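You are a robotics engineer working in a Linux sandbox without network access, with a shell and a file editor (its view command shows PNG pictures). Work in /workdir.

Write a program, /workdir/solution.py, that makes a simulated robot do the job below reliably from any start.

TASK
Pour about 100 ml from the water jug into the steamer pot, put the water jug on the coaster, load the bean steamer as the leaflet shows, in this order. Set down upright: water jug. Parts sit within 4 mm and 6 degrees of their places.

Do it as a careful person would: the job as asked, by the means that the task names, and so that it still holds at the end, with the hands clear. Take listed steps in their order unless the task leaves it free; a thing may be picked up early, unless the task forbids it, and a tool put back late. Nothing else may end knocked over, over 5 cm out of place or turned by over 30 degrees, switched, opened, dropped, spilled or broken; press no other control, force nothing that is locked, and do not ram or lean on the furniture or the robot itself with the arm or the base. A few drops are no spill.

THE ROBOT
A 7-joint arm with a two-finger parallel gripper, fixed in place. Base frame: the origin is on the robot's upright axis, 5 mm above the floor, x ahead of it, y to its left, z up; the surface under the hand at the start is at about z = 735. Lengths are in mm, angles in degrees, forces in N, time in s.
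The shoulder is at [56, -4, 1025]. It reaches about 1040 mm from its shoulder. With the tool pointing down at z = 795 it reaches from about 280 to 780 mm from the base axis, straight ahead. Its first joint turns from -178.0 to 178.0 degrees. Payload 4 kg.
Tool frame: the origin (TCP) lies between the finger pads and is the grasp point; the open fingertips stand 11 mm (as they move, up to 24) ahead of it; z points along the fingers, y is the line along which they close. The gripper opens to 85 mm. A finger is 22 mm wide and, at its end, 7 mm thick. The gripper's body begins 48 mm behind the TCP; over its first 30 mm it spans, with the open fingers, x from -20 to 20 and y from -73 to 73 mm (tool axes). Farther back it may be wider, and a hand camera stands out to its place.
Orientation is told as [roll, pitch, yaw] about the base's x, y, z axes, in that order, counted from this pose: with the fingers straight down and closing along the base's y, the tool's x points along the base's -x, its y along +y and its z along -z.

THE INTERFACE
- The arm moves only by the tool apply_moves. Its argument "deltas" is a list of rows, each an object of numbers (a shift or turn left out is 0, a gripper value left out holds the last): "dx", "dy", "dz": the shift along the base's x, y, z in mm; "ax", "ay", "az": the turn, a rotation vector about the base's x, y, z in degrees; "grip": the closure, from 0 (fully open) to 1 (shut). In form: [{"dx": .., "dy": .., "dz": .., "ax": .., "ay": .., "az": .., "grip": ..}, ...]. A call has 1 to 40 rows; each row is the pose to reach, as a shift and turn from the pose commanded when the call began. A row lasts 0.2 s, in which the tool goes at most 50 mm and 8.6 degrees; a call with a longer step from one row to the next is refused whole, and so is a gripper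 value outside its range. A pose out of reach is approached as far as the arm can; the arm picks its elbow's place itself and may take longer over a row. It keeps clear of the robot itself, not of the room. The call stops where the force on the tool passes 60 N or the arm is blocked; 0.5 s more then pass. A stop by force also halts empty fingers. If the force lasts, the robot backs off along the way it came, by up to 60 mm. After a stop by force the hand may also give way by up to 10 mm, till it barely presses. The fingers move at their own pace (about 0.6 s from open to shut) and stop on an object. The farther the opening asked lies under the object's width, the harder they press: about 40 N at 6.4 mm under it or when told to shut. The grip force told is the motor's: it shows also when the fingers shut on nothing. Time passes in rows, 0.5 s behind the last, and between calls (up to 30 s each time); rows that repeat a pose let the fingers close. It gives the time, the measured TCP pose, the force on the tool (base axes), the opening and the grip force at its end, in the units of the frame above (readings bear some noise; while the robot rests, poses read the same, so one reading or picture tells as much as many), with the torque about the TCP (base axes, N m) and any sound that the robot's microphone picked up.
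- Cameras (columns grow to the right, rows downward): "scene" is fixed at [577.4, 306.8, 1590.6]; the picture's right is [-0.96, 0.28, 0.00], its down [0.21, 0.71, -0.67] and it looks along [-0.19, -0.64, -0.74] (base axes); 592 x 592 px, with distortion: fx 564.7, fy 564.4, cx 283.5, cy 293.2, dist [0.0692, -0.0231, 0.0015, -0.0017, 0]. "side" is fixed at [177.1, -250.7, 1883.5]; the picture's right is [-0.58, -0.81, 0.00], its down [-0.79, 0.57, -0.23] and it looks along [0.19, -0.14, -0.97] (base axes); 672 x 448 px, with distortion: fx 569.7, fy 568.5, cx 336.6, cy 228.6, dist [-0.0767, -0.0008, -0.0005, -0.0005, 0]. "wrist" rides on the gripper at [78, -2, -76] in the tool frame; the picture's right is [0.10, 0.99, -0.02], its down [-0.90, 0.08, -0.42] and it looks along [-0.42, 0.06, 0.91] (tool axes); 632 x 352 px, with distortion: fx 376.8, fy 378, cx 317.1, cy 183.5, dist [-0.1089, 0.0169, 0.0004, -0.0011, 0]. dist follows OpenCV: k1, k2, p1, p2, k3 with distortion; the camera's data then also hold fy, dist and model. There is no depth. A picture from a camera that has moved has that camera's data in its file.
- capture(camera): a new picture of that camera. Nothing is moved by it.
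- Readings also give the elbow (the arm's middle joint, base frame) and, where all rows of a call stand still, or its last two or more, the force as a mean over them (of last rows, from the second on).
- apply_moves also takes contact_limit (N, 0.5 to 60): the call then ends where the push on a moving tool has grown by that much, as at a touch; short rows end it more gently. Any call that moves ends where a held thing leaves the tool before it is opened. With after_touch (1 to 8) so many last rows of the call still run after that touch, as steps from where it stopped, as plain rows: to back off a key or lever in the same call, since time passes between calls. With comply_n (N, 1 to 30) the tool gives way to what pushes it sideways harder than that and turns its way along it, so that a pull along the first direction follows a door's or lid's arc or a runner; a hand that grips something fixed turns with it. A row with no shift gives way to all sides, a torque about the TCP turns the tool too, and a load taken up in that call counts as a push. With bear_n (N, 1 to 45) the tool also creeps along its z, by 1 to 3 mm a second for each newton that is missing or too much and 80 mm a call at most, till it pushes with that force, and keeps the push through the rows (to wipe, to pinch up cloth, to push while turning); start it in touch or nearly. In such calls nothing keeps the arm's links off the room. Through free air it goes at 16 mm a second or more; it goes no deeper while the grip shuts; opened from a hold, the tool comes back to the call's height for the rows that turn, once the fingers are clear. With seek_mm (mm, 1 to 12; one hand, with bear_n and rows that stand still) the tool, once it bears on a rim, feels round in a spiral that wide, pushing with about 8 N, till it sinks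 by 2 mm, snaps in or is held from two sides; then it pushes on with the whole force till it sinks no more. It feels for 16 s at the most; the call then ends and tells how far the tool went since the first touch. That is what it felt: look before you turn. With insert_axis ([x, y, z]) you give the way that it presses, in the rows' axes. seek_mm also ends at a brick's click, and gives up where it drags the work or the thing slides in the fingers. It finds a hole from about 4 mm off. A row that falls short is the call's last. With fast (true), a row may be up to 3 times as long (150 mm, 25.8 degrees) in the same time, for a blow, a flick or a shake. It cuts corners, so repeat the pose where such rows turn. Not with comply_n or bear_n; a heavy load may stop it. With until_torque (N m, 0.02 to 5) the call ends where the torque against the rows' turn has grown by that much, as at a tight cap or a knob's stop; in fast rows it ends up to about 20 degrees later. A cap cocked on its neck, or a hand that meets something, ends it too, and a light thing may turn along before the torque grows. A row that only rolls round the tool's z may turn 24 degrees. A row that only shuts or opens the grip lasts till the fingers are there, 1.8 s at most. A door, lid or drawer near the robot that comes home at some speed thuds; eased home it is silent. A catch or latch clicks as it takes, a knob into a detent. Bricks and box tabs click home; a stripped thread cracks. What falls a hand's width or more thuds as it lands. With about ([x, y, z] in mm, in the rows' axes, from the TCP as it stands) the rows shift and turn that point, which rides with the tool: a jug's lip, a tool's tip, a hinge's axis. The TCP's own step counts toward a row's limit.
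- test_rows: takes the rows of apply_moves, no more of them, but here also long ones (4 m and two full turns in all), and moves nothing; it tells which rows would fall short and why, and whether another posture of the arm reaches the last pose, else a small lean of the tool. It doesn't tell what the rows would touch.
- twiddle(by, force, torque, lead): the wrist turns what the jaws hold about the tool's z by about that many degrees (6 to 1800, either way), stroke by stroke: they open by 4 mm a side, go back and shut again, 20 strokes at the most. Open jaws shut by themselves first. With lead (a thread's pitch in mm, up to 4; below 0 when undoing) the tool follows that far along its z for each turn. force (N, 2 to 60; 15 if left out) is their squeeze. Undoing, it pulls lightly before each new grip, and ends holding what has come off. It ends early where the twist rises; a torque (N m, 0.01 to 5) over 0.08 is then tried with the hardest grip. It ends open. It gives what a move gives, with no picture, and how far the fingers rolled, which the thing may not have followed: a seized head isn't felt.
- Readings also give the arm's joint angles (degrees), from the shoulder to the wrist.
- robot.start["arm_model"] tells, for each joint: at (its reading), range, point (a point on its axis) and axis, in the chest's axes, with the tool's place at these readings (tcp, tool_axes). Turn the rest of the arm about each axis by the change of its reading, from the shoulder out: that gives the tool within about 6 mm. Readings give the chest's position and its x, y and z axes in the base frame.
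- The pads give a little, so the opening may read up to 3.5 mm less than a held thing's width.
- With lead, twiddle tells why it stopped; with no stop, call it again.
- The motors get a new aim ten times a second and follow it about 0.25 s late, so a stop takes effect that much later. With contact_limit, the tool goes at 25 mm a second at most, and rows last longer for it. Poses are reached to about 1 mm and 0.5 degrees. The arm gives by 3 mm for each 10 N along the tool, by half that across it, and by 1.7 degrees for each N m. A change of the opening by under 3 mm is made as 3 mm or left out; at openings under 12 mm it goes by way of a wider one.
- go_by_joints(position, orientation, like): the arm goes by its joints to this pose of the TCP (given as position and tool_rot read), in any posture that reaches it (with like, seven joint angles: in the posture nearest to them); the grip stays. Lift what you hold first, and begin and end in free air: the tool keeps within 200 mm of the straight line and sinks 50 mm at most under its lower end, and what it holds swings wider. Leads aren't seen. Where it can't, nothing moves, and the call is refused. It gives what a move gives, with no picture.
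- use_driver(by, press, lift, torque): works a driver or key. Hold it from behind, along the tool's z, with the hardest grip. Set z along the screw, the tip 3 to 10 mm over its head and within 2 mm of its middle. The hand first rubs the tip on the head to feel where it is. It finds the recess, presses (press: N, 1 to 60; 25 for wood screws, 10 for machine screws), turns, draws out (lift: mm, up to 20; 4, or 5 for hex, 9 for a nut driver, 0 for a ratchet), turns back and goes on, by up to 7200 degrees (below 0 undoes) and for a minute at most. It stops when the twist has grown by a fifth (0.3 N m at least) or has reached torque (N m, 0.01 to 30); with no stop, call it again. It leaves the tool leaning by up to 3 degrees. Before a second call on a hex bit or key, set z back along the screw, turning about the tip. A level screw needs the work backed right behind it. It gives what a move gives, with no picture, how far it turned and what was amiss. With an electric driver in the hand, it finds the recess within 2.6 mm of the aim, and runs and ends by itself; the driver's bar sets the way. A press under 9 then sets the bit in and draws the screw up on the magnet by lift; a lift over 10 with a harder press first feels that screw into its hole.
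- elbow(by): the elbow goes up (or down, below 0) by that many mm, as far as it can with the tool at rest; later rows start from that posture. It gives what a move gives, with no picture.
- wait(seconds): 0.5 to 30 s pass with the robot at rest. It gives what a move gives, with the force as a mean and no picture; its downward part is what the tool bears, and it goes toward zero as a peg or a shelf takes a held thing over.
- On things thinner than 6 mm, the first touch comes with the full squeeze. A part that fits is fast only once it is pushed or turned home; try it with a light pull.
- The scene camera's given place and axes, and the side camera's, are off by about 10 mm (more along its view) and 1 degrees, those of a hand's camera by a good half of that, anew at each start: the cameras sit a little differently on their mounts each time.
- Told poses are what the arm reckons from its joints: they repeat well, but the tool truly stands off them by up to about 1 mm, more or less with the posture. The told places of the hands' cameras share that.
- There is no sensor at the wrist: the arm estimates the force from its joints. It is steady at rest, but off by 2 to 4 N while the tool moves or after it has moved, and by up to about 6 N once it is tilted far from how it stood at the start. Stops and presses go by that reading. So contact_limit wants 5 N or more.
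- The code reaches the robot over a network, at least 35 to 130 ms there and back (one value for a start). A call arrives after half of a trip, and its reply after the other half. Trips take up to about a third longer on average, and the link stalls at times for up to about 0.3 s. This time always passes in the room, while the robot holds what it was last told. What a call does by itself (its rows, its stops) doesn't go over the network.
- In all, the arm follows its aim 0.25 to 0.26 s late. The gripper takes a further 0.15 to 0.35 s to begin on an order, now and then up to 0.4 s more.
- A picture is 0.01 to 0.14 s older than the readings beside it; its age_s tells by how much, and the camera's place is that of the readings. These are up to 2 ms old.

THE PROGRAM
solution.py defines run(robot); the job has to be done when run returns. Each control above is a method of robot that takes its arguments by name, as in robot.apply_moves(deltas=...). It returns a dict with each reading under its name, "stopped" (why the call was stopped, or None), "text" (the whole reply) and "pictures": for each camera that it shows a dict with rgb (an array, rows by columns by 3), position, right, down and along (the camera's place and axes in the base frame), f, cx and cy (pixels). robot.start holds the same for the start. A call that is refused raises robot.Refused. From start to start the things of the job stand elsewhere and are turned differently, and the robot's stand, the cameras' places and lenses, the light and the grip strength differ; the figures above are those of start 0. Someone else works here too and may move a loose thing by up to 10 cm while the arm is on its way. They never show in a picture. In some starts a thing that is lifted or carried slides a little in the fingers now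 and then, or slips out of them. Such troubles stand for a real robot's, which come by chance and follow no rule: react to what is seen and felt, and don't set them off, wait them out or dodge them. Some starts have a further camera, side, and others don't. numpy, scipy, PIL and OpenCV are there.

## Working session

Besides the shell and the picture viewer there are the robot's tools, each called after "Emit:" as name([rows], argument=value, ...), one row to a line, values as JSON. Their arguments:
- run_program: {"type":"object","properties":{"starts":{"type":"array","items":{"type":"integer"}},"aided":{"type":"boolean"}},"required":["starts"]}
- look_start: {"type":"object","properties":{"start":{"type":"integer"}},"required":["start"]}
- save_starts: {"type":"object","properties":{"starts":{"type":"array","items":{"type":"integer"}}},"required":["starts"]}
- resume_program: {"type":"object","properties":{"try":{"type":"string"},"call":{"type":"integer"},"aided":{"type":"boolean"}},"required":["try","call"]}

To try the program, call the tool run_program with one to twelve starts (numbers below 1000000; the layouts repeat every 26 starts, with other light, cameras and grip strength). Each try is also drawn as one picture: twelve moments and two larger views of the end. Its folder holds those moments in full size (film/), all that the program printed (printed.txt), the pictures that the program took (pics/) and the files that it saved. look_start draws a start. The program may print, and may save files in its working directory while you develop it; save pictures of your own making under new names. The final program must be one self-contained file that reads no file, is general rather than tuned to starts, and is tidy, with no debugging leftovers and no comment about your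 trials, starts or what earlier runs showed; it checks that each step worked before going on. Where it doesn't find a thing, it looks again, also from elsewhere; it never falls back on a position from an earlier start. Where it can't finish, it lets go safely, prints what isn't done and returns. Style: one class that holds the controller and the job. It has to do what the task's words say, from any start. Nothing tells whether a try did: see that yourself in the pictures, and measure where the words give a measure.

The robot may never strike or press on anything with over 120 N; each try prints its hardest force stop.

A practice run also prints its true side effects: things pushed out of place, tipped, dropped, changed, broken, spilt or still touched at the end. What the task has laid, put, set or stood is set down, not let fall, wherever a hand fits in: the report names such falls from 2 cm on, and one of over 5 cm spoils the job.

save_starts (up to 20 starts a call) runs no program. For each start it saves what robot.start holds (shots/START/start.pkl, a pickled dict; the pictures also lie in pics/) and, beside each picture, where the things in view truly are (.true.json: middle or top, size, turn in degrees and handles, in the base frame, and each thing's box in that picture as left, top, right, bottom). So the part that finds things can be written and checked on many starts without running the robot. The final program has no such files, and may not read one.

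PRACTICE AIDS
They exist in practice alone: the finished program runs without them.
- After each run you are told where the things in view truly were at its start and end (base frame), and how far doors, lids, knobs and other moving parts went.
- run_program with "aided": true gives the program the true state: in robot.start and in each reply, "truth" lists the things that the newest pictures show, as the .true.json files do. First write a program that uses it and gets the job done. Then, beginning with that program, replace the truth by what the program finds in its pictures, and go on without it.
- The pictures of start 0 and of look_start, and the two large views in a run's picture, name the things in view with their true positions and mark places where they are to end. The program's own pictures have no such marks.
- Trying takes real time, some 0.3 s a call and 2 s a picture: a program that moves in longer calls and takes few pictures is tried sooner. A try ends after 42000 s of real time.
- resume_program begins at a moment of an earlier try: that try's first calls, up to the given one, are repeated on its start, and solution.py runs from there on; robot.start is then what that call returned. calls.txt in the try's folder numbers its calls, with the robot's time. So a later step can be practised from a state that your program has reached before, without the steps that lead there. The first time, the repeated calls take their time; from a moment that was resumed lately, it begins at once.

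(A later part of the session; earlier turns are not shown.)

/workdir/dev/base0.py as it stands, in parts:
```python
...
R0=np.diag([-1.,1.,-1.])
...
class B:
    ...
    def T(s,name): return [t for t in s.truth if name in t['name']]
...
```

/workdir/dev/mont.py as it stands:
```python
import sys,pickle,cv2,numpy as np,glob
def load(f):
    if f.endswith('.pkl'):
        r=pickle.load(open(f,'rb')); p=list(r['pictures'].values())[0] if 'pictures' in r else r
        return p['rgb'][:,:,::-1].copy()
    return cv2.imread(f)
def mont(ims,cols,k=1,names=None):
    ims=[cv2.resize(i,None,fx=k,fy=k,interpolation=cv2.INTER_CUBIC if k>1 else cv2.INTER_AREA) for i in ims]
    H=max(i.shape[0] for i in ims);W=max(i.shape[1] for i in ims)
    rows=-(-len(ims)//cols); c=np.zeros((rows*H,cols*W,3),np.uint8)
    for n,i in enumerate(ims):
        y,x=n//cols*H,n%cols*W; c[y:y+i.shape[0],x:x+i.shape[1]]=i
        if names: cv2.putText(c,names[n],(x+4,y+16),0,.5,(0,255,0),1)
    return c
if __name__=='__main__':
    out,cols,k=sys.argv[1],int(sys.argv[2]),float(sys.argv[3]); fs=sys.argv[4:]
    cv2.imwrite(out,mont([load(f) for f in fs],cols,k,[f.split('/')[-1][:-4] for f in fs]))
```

View /workdir/tmp/a.png

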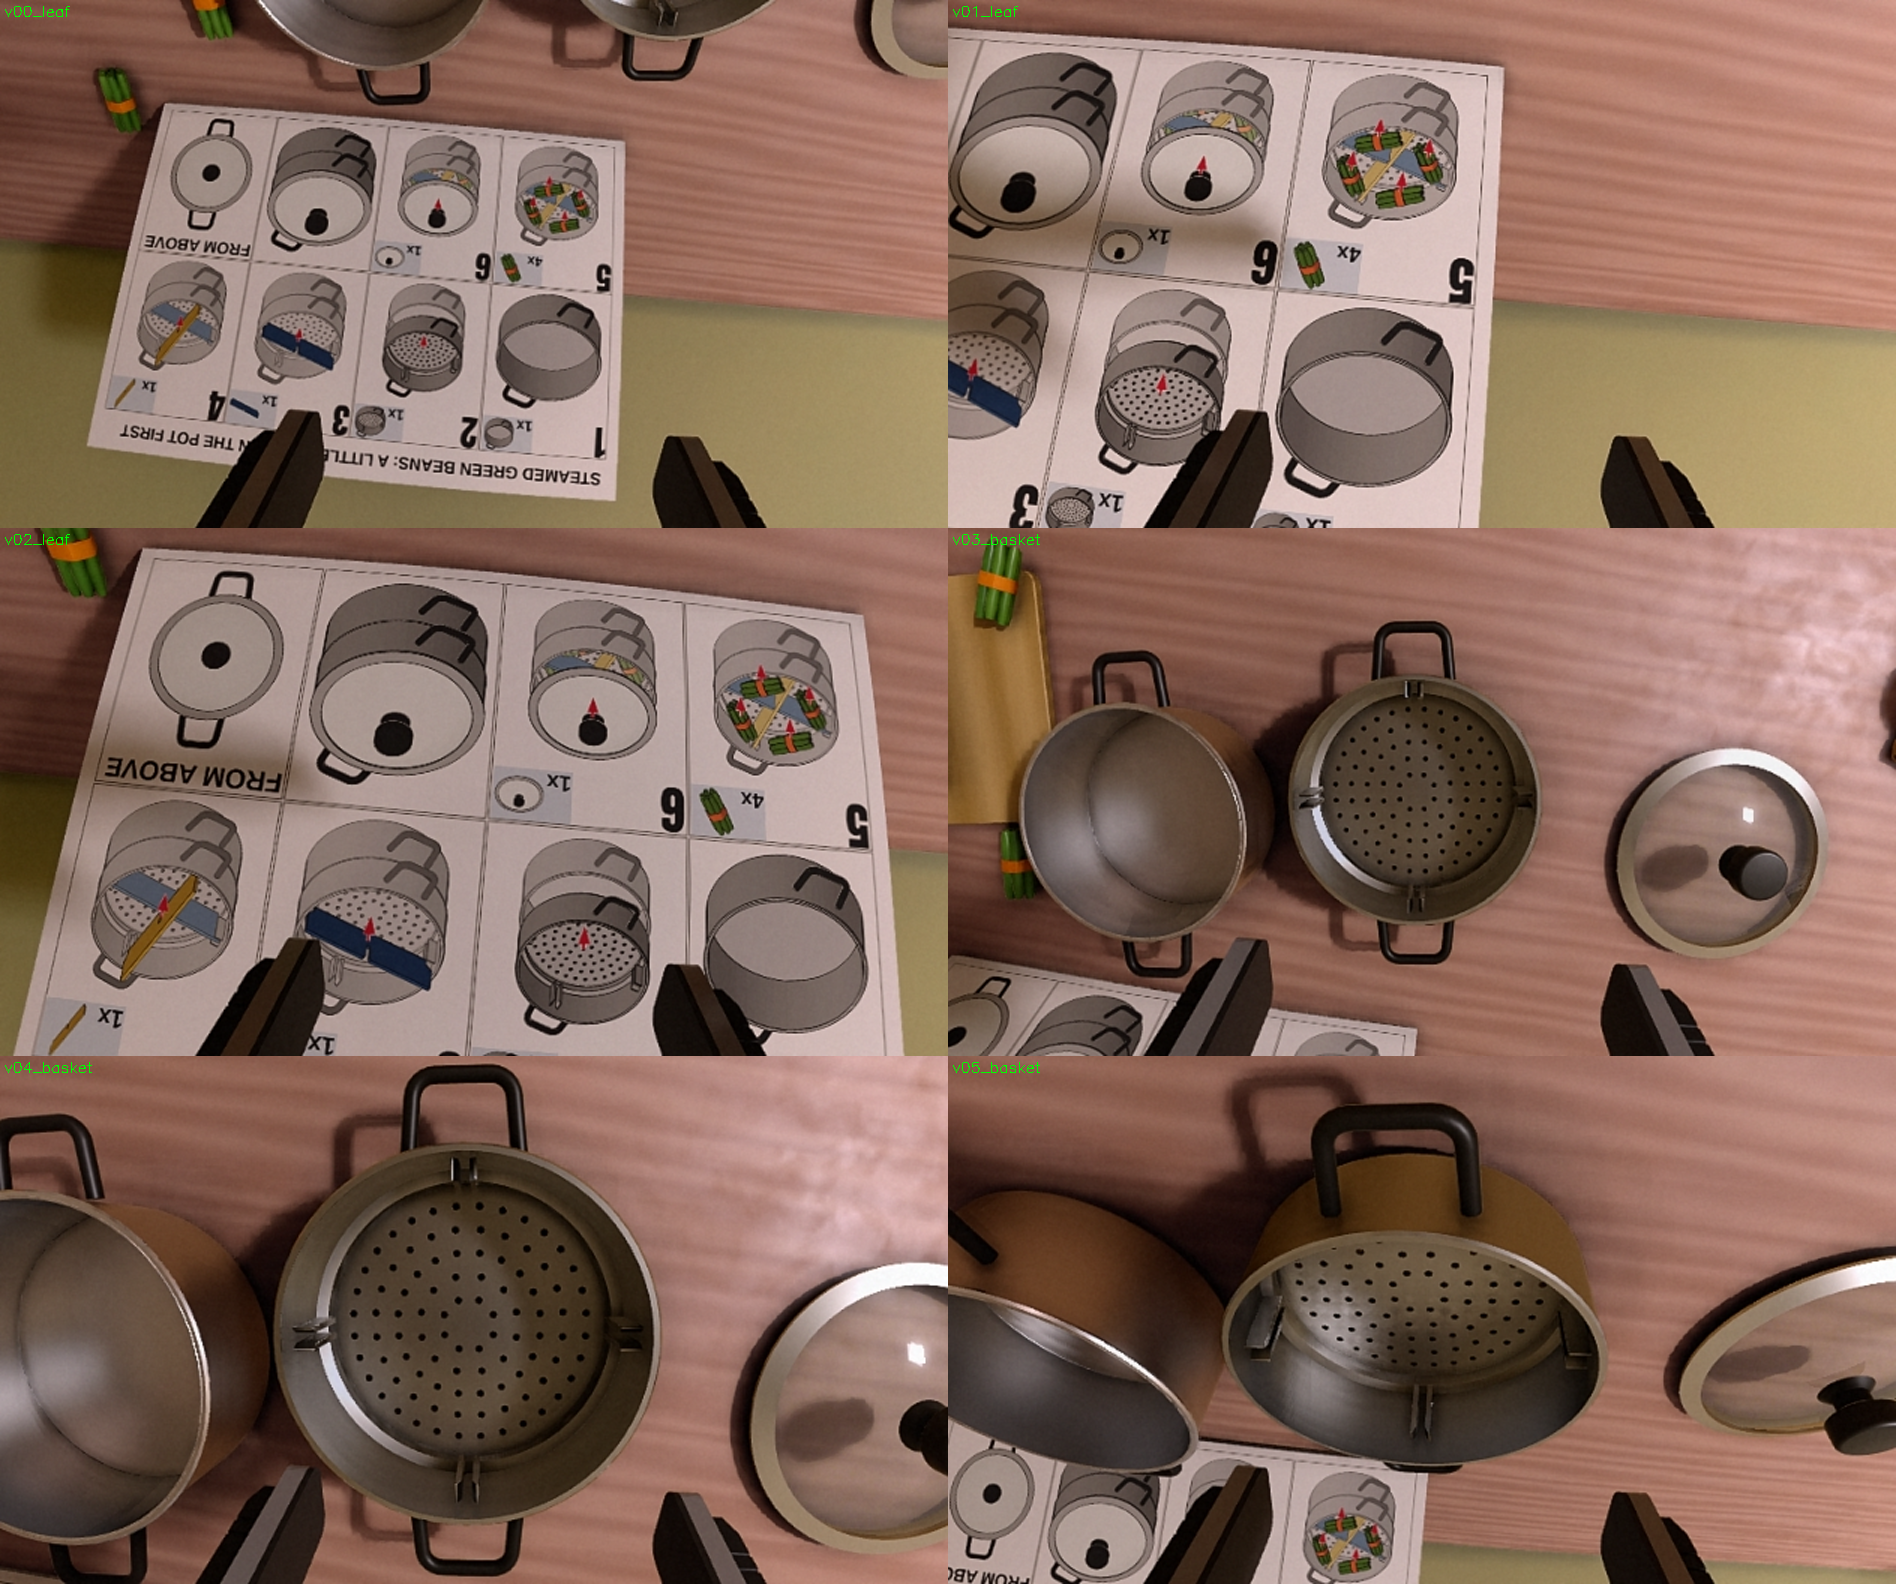

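View /workdir/tmp/b.png

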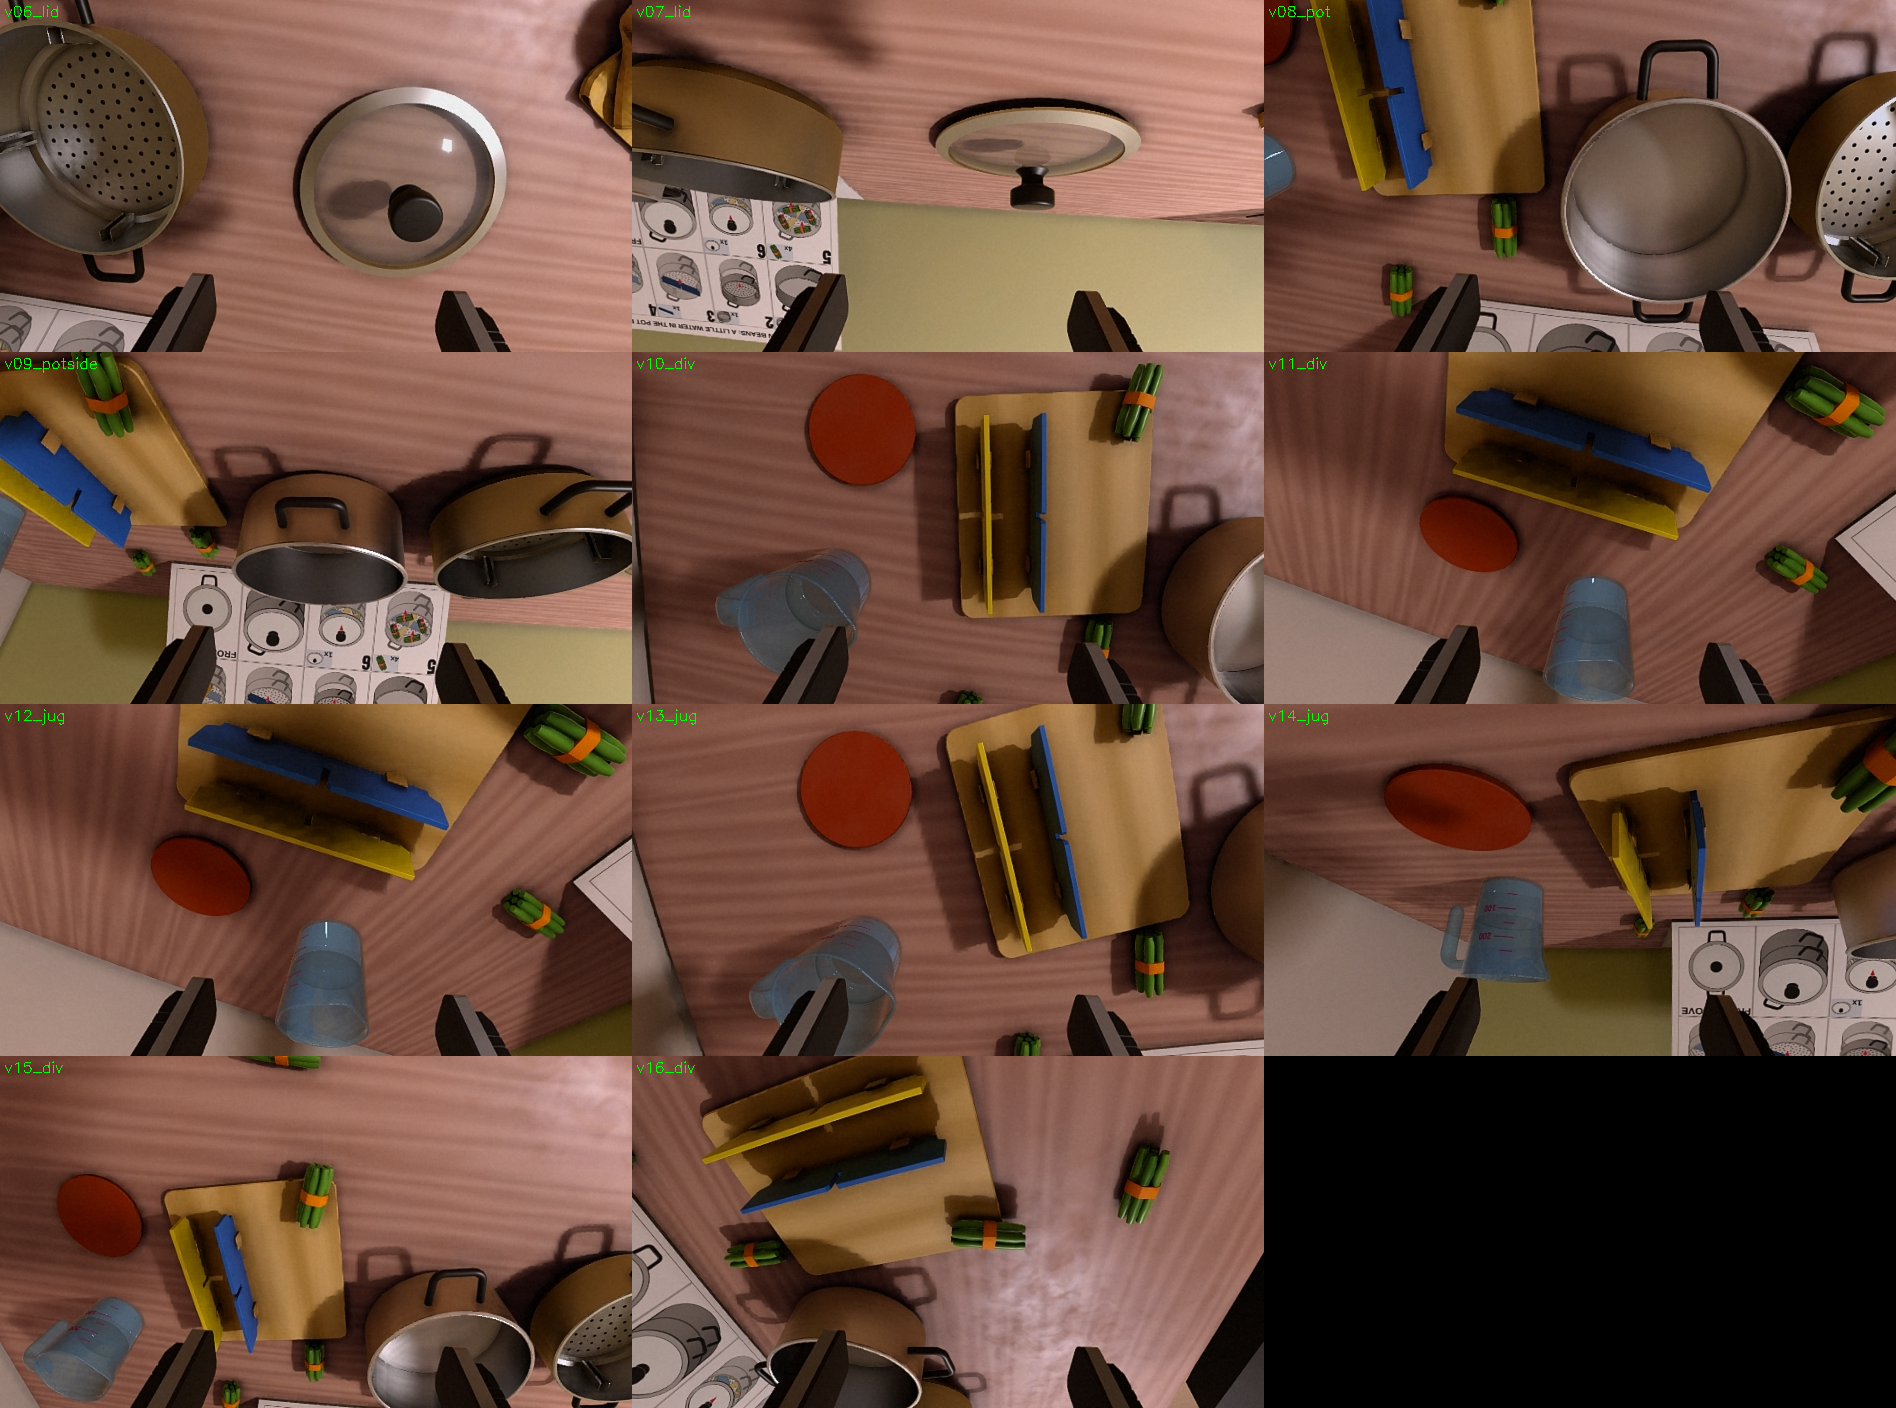

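```bash
cd /workdir/runs/002_start12; python3 -c "
import sys;sys.path.insert(0,'/workdir/dev')
from mont import *
a=load('v02_leaf.pkl')[::-1,::-1]
a=cv2.resize(a,None,fx=3,fy=3,interpolation=cv2.INTER_LANCZOS4)
b=load('v01_leaf.pkl')[30:170,230:360][::-1,::-1]
b=cv2.resize(b,None,fx=5,fy=5,interpolation=cv2.INTER_LANCZOS4)
c=load('v14_jug.pkl')[160:300,165:300][::-1,::-1]
c=cv2.resize(c,None,fx=5,fy=5,interpolation=cv2.INTER_LANCZOS4)
o=np.zeros((a.shape[0]+700,a.shape[1],3),np.uint8);o[:a.shape[0]]=a;o[a.shape[0]:,:650]=b;o[a.shape[0]:,700:700+675]=np.clip(c*1.8,0,255)
cv2.imwrite('/workdir/tmp/a.png',o)
"
```

```text
(no output)
```

View /workdir/tmp/a.png

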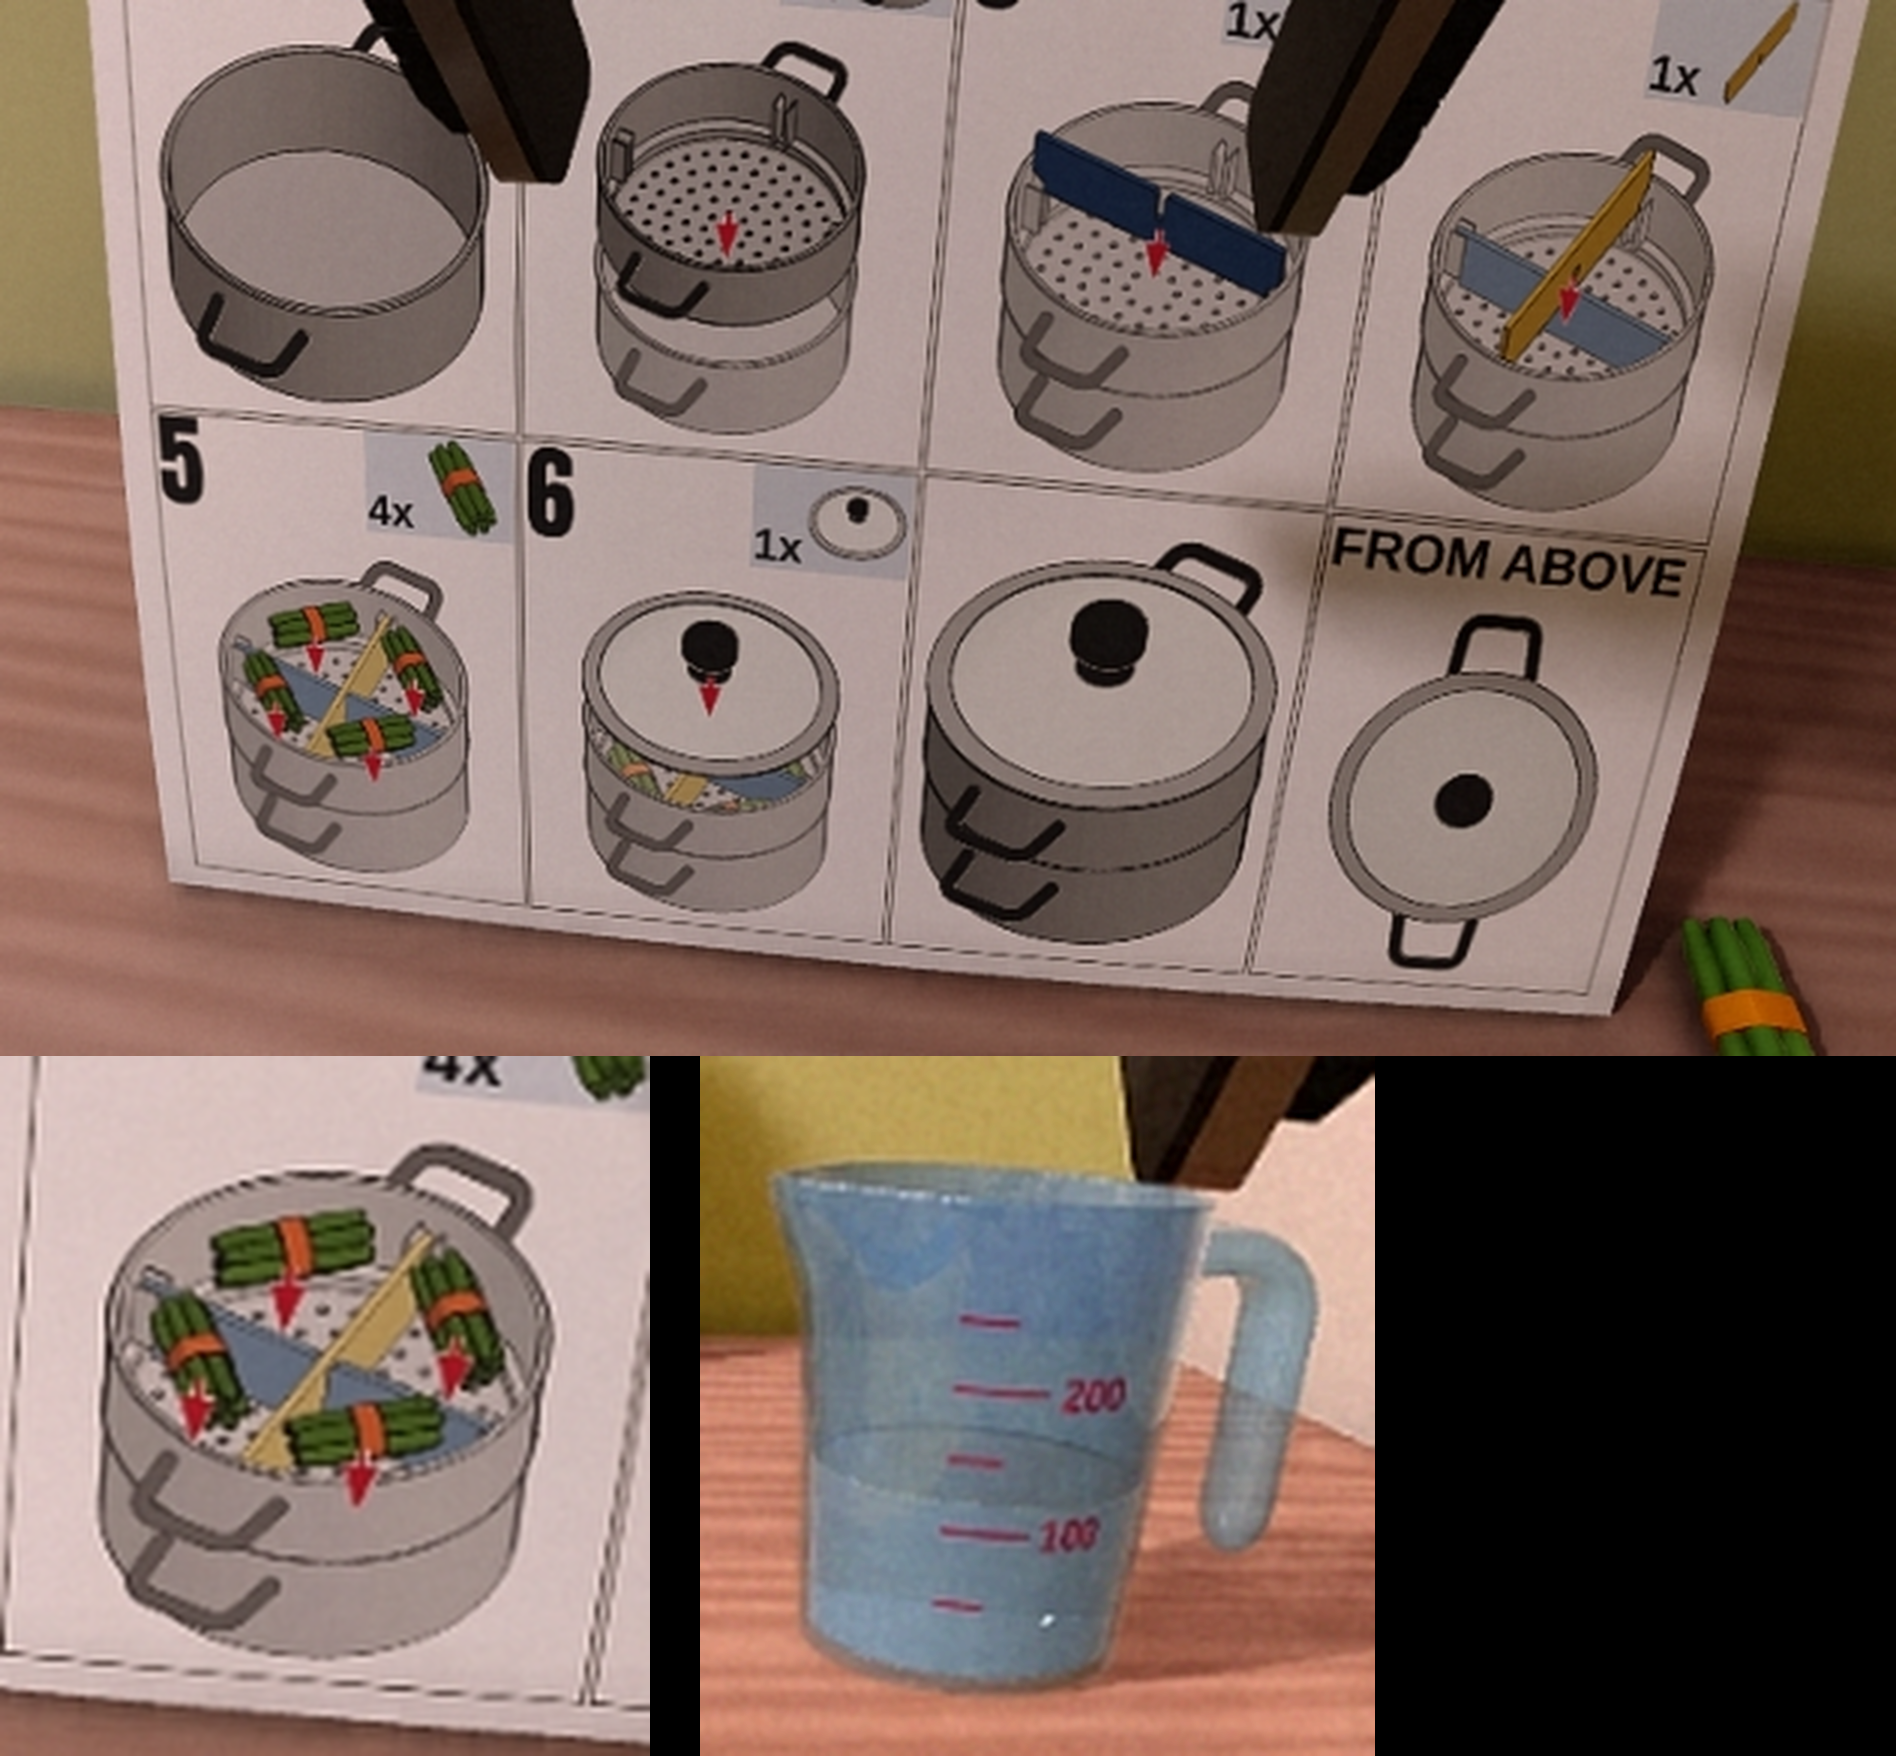

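View /workdir/runs/002_start12/film.png

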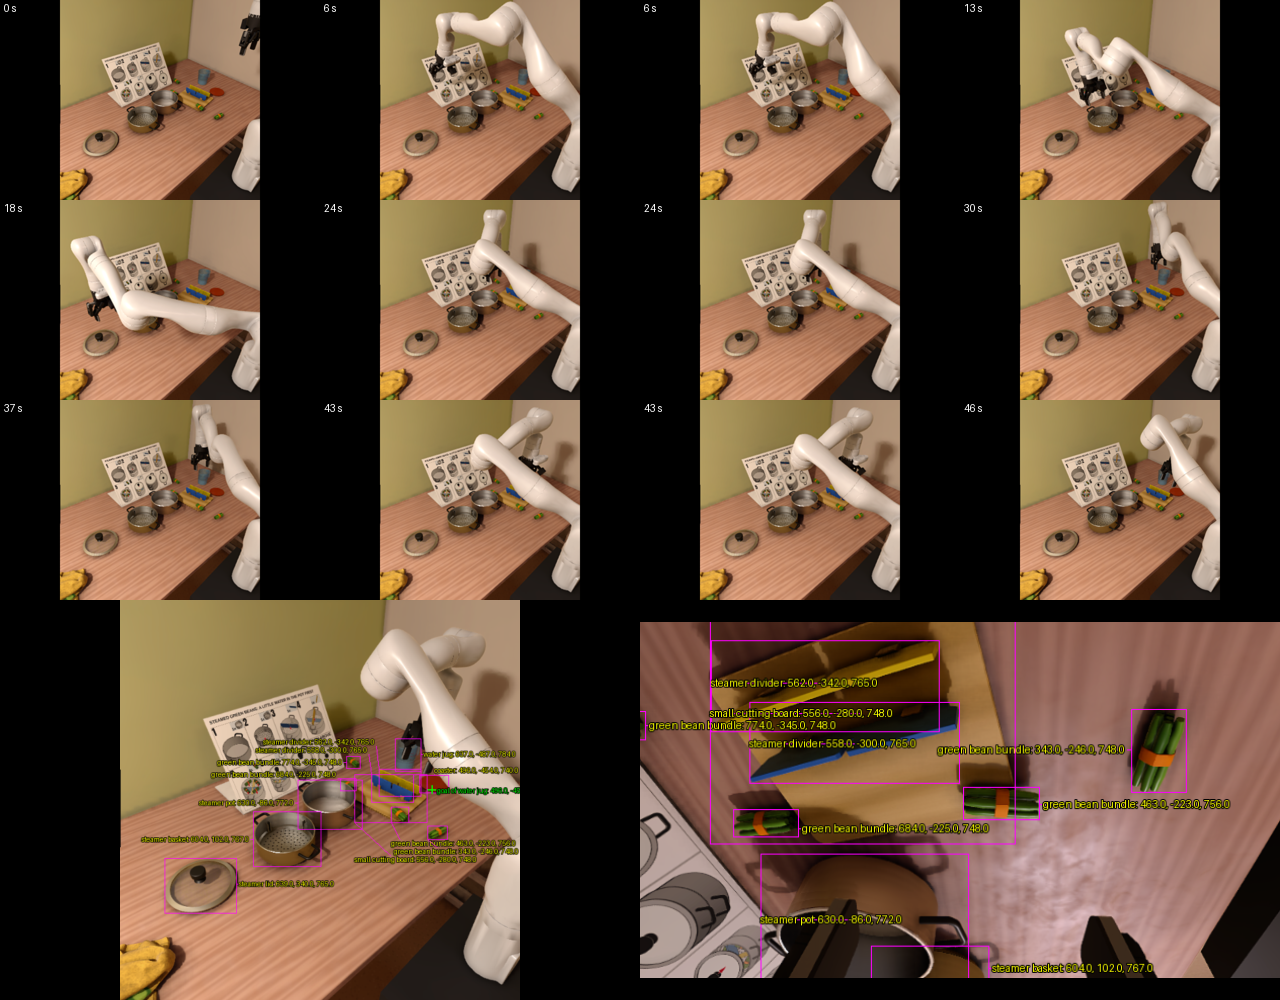

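```bash
cd /workdir; ls . dev runs tmp; python3 - <<'E'
import pickle,numpy as np
from scipy.spatial.transform import Rotation as Rot
np.set_printoptions(precision=3,suppress=True,linewidth=150)
for s in range(16):
    d=pickle.load(open(f'shots/{s}/start.pkl','rb'))
    m=d['arm_model']
    # zero-config
    P=np.array(m['point']);A=np.array(m['axis']);q=-np.array(m['at'])
    R=np.eye(3);t=np.zeros(3);PP=[];AA=[]
    for i in range(7):
        PP.append(R@P[i]+t);AA.append(R@A[i])
        Ri=Rot.from_rotvec(A[i]/np.linalg.norm(A[i])*q[i],degrees=True).as_matrix()
        t=t+R@(P[i]-Ri@P[i]);R=R@Ri
    if s<2: print(np.array(PP),np.array(AA),R@np.array(m['tcp'])+t,R@np.array(m['tool_axes']).T)
    w=d['pictures']['wrist'];R0=np.diag([-1.,1,-1]);Rt=Rot.from_euler('xyz',d['tool_rot'],degrees=True).as_matrix()@R0
    print(s,d['joint angles'],d['tool_rot'],d['chest position'],Rt.T@(w['position']-d['position']),Rt.T@w['along'],Rt.T@w['right'],w['f'],w['cy'])
E
```

```text
.:
dev
pics
runs
shots
solution.py
start0
tmp

dev:
base0.py
mont.py

runs:
002_start12

tmp:
a.png
b.png
m.py
scene.png
side.png
wrist.png
[[  60.       0.    -128.4  ]
 [  59.945   -5.376    0.   ]
 [  59.967  -11.723  210.431]
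 [  59.968   -5.411  420.763]
 [  59.964    0.99   629.207]
 [  59.917    1.185  735.137]
 [  59.939    1.297  902.638]] [[ 0.  0.  1.]
 [ 0.  1.  0.]
 [ 0. -0. -1.]
 [-0.  1.  0.]
 [ 0.  0. -1.]
 [ 0.  1.  0.]
 [ 0.  0. -1.]] [  60.021    1.293 1044.638] [[-1. -0. -0.]
 [ 0. -1. -0.]
 [-0. -0.  1.]]
0 [-45.9, 2.7, 0.3, 80.5, 0.0, 96.8, -133.9] [0.0, 0.0, -0.1] [0.2, 0.1, 1024.9] [ 76.897  -1.934 -75.   ] [-0.419  0.058  0.906] [ 0.099  0.995 -0.018] 376.8 183.5
[[  60.       0.    -128.4  ]
 [  59.965   -5.345    0.   ]
 [  59.971  -11.787  210.336]
 [  59.978   -5.384  420.758]
 [  59.959    0.997  629.194]
 [  59.974    1.176  735.073]
 [  59.924    1.377  902.573]] [[ 0.  0.  1.]
 [-0.  1.  0.]
 [ 0.  0. -1.]
 [-0.  1. -0.]
 [ 0. -0. -1.]
 [-0.  1. -0.]
 [ 0. -0. -1.]] [  59.876    1.442 1044.573] [[-1.  0. -0.]
 [-0. -1.  0.]
 [-0.  0.  1.]]
1 [107.8, -35.0, 65.3, 90.5, 32.4, 103.5, 141.1] [-0.1, 0.1, -0.1] [0.0, -0.0, 1024.8] [ 75.728   0.742 -72.269] [-0.383  0.003  0.924] [-0.003  1.    -0.005] 300.1 168.5
2 [-64.4, 13.4, 22.6, 78.0, -5.1, 89.6, -93.7] [-0.1, 0.0, -0.2] [-0.1, -0.1, 1024.8] [ 82.511   2.987 -71.705] [-0.382 -0.047  0.923] [-0.089  0.996  0.014] 376.7 168.5
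3 [-124.0, -28.9, -69.7, 83.4, -28.1, 105.4, -131.1] [-0.1, -0.1, 0.1] [-0.0, 0.1, 1024.5] [ 74.861   4.6   -75.139] [-0.449  0.027  0.893] [-0.031  0.998 -0.046] 288.0 174.8
4 [-46.2, 2.4, 1.7, 88.6, -0.1, 88.7, -132.1] [-0.2, -0.1, 0.0] [-0.0, 0.0, 1024.7] [ 83.069   4.939 -74.863] [-0.486 -0.023  0.873] [-0.072  0.997 -0.014] 310.8 177.8
5 [-45.2, 9.8, 0.4, 85.2, 0.1, 85.0, -134.2] [-0.1, 0.1, 0.1] [0.1, 0.0, 1024.7] [ 77.539  -2.3   -77.461] [-0.427  0.057  0.902] [-0.042  0.996 -0.083] 361.0 184.3
6 [4.8, 12.6, 31.3, 79.2, -6.5, 89.9, -154.1] [0.0, -0.1, 0.1] [-0.0, -0.0, 1024.8] [ 83.873  -2.953 -75.647] [-0.374  0.014  0.927] [0.051 0.999 0.006] 330.6 176.0
7 [-71.8, 5.4, 1.5, 82.7, -0.2, 91.9, -107.0] [0.0, 0.0, -0.2] [0.0, 0.1, 1024.9] [ 75.697  -1.064 -77.8  ] [-0.483  0.047  0.874] [0.105 0.994 0.004] 310.0 177.2
8 [-36.0, 22.8, -65.6, 80.6, 20.6, 89.6, 152.1] [0.0, 0.0, 0.1] [-0.1, 0.1, 1024.7] [ 79.404  -2.361 -78.2  ] [-0.441 -0.044  0.897] [-0.079  0.997  0.011] 301.6 168.2
9 [-38.6, 22.9, -64.9, 83.4, 20.7, 86.7, 154.3] [0.0, 0.0, 0.0] [-0.0, -0.1, 1024.7] [ 82.6   1.9 -76.1] [-0.395 -0.064  0.916] [-0.018  0.998  0.061] 314.2 168.0
10 [-16.1, 1.1, 11.4, 81.0, -0.2, 98.0, -152.5] [0.0, 0.0, 0.0] [0.0, 0.1, 1024.9] [ 78.8  -4.6 -78.4] [-0.373  0.006  0.928] [-0.031  0.999 -0.019] 349.7 178.0
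11 [-38.8, 14.6, 16.3, 80.2, -4.1, 85.9, -125.0] [0.0, 0.0, 0.1] [0.1, -0.1, 1024.7] [ 73.703  -1.371 -72.3  ] [-0.4   -0.066  0.914] [-0.087  0.996  0.034] 298.5 186.6
12 [-30.8, 11.3, 24.5, 78.3, -4.6, 91.4, -125.2] [0.0, 0.0, 0.1] [0.0, -0.1, 1024.7] [ 77.108  -4.665 -74.   ] [-0.383 -0.035  0.923] [0.039 0.998 0.053] 326.4 171.1
13 [-38.6, 14.2, 7.9, 67.2, -1.9, 98.8, -134.0] [-0.1, 0.0, 0.0] [-0.1, 0.1, 1024.7] [ 78.3    -6.429 -74.189] [-0.35  -0.016  0.936] [0.053 0.998 0.036] 333.2 168.7
14 [-82.9, 16.9, 20.0, 79.2, -5.7, 84.8, -77.3] [-0.1, 0.0, 0.1] [-0.0, -0.1, 1024.9] [ 81.601  -0.493 -77.499] [-0.416  0.057  0.908] [ 0.062  0.998 -0.035] 327.8 165.8
15 [-33.3, 21.7, -60.8, 84.1, 18.8, 85.3, 152.8] [0.0, 0.1, 0.1] [0.1, -0.1, 1024.8] [ 82.432  -1.856 -73.556] [-0.45   0.014  0.893] [-0.065  0.997 -0.049] 279.9 178.9
```

```bash
cd /workdir; cat > dev/core.py <<'E'
import cv2
import numpy as np
from scipy import ndimage, optimize
from scipy.spatial.transform import Rotation

UP = np.array([0.0, 0.0, 1.0])
TOOL_DOWN = np.diag([-1.0, 1.0, -1.0])


# ---------------------------------------------------------------- geometry

def turn(vector):
    """Rotation matrix of a rotation vector in degrees."""
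    return cv2.Rodrigues(np.radians(np.asarray(vector, float)))[0]


def turn_vector(matrix):
    return Rotation.from_matrix(matrix).as_rotvec(degrees=True)


def heading(angle):
    """Level unit vectors at these angles from the base's x."""
    angle = np.radians(angle)
    return np.stack([np.cos(angle), np.sin(angle), np.zeros_like(angle)], -1)


def bearing(vector):
    return float(np.degrees(np.arctan2(vector[1], vector[0])))


def wrap(angle, period=360.0):
    return (angle + period / 2) % period - period / 2


def at_height(point, z):
    return np.array([point[0], point[1], z], float)


def level_distance(a, b):
    return np.linalg.norm(np.asarray(a)[..., :2] - np.asarray(b)[..., :2], axis=-1)


def tool_axes(yaw, pitch=0.0, roll=0.0):
    """Tool pointing down with its x (the camera's side) at yaw; pitch swings the fingers toward x, roll about x."""
    return turn([0, 0, yaw]) @ turn([0, -pitch, 0]) @ turn([roll, 0, 0]) @ np.diag([1.0, -1.0, -1.0])


def pose_of(reading):
    rotation = Rotation.from_euler("xyz", reading["tool_rot"], degrees=True).as_matrix()
    return np.array(reading["position"], float), rotation @ TOOL_DOWN


# ---------------------------------------------------------------- cameras

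def make_view(picture, pose=None):
    """A picture with its camera's data; pose is the tool's, for the wrist camera."""
    return {"rgb": np.ascontiguousarray(picture["rgb"]), "pose": pose,
            "origin": np.array(picture["position"], float),
            "axes": np.stack([picture["right"], picture["down"], picture["along"]], 1).astype(float),
            "lens": np.array([[picture["f"], 0, picture["cx"]], [0, picture.get("fy", picture["f"]), picture["cy"]],
                              [0, 0, 1.0]]),
            "dist": np.array(picture.get("dist", np.zeros(5)), float)}


def project(view, points):
    """Pixels of base-frame points; those far outside the field come out far outside the picture."""
    local = (np.asarray(points, float) - view["origin"]) @ view["axes"]
    depth = np.maximum(local[..., 2], 1e-3)
    x, y = local[..., 0] / depth, local[..., 1] / depth
    k1, k2, p1, p2, k3 = view["dist"]
    r2 = np.minimum(x * x + y * y, 2.5)
    near = r2 < 2.5
    radial = 1 + r2 * (k1 + r2 * (k2 + r2 * k3))
    u = x * radial + near * (2 * p1 * x * y + p2 * (r2 + 2 * x * x))
    v = y * radial + near * (p1 * (r2 + 2 * y * y) + 2 * p2 * x * y)
    lens = view["lens"]
    return np.stack([u * lens[0, 0] + lens[0, 2], v * lens[1, 1] + lens[1, 2]], -1)


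def camera_rays(view, pixels):
    """Unit rays through pixels, in the camera's axes."""
    flat = cv2.undistortPointsIter(np.asarray(pixels, float).reshape(-1, 1, 2), view["lens"], view["dist"],
                                   None, None, (cv2.TERM_CRITERIA_COUNT, 20, 0))[:, 0]
    rays = np.column_stack([flat, np.ones(len(flat))])
    return rays / np.linalg.norm(rays, axis=1, keepdims=True)


def on_plane(view, pixels, z):
    """Where the rays through pixels meet the level plane at z."""
    rays = camera_rays(view, pixels) @ view["axes"].T
    return view["origin"] + rays * ((z - view["origin"][2]) / rays[:, 2])[:, None]


def sample(image, pixels):
    """Bilinear values of an image at pixels of any shape; zero outside."""
    flat = np.clip(pixels.reshape(-1, 2), -10, 5000).astype(np.float32)
    count = len(flat)
    flat = np.resize(flat, (-(-count // 1024), 1024, 2))
    values = cv2.remap(image, flat, None, cv2.INTER_LINEAR)
    return values.reshape((-1,) + image.shape[2:])[:count].reshape(pixels.shape[:-1] + image.shape[2:])
E
cat > dev/base1.py <<'E'
import pickle
class B:
    def __init__(s,robot):
        s.robot=robot; s.r=robot.start; s.n=0
        if not s.r.get('pictures') or 'wrist' not in s.r['pictures']:
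            s.r=robot.capture(camera='wrist')
        v=make_view(s.r['pictures']['wrist'])
        s.cp=s.R.T@(v['origin']-s.p); s.cR=s.R.T@v['axes']
        s.truth=robot.start.get('truth')
    @property
    def p(s): return pose_of(s.r)[0]
    @property
    def R(s): return pose_of(s.r)[1]
    def T(s,name): return [t for t in s.truth if name in t['name']]
    def C(s,name): return np.array(s.T(name)[0]['centre'])
    def show(s,tag):
        r=s.r
        extra={k:v for k,v in r.items() if k not in ('stopped','text','t','position','tool_rot','force','moment','grip_width','grip_force','joint angles','elbow','chest position','chest axes','truth','pictures','arm_model') and 'joints allow' not in k}
        print(tag,'t',r['t'],r['position'],r['tool_rot'],'F',r['force'],'M',r['moment'],'w',r['grip_width'],r['grip_force'],'q',[int(x) for x in r['joint angles']],r['stopped'] or '',extra or '')
    def move(s,p=None,R=None,grip=None,v=45,w=8,hold=0,**kw):
        p=s.p if p is None else np.array(p,float); R=s.R if R is None else R
        rv=turn_vector(R@s.R.T); d=p-s.p
        n=max(1,int(np.ceil(max(np.linalg.norm(d)/v,np.linalg.norm(rv)/w))))
        fs=[(i+1)/n for i in range(n)]+[1]*hold; f0=0
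        while fs:
            ch,fs=fs[:40],fs[40:]
            rows=[]
            for f in ch:
                a=d*(f-f0);b=rv*(f-f0)
                row=dict(dx=a[0],dy=a[1],dz=a[2],ax=b[0],ay=b[1],az=b[2])
                if grip is not None: row['grip']=grip
                rows.append({k:float(x) for k,x in row.items()})
            s.r=s.robot.apply_moves(deltas=rows,**kw); f0=ch[-1]
            if s.r['stopped']:
                print('STOP',s.r['stopped']); break
        if not s.r['stopped'] and np.linalg.norm(s.p-p)>3: print('SHORT',s.p-p,s.r['text'][:200])
        return s.r
    def grip(s,w):
        s.r=s.robot.apply_moves(deltas=[{'grip':float(np.clip(1-w/85,0,1))}]); return s.r
    def snap(s,name,cam='wrist'):
        r=s.robot.capture(camera=cam); s.r=r
        pickle.dump(r,open(f'v{s.n:02d}_{name}.pkl','wb')); s.n+=1
        return r
    def look(s,target,dist,yaw,pitch=25,roll=0,name='x'):
        R=tool_axes(yaw,pitch,roll); cam=np.array(target,float)-dist*(R@s.cR[:,2])
        s.move(cam-R@s.cp,R,hold=1); s.show(name); return s.snap(name)
    def home(s,az):
        s.r=s.robot.go_by_joints(position=(np.array([60,0,1130])+400*heading(az)).tolist(),orientation=[0,0,float(wrap(az+180))],like=[az,10,0,80,0,90,0]); s.show('home')
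def az_of(p): return bearing(np.array(p)-[60,0,0])
E
cat dev/core.py dev/base1.py > solution.py; cat >> solution.py <<'E'
def run(robot):
    b=B(robot)
    pot,bas,lid,jug=b.C('pot'),b.C('basket'),b.C('lid'),b.C('jug')
    dv=np.mean([t['centre'] for t in b.T('divider')],0)
    b.home(az_of(pot))
    a=az_of(bas)
    b.look(bas,400,a,name='cal')
    b.look(bas,280,a+80,10,name='cal')
    b.look(bas,280,a+150,0,name='cal')
    b.look(bas,250,a,55,name='cal')
    b.look(bas,280,a-80,10,name='cal')
    b.look(bas,280,a-150,0,name='cal')
    b.look(bas,220,a,25,name='cal')
    b.look(bas,260,a,-5,name='cal')
    b.look(lid,250,az_of(lid),name='lid')
    b.look(pot,250,az_of(pot),name='pot')
    b.look(dv,250,az_of(dv),name='div')
    y=b.T('divider')[0]['yaw']
    b.look(dv,230,az_of(dv)+wrap(y+90-az_of(dv)+45,180)-45,70,name='div')
    b.look(jug,240,az_of(jug),name='jug')
    b.look(jug,220,az_of(jug),50,name='jug')
    b.look(jug,220,az_of(jug),70,name='jug')
    b.look(jug,230,az_of(jug)+35,80,name='jug')
    b.look(jug,300,az_of(jug),25,name='jug')
    for w in (60,40,25,10,0):
        b.grip(w); b.show('g%d'%w)
    b.snap('shut')
E
```

```text
(no output)
```

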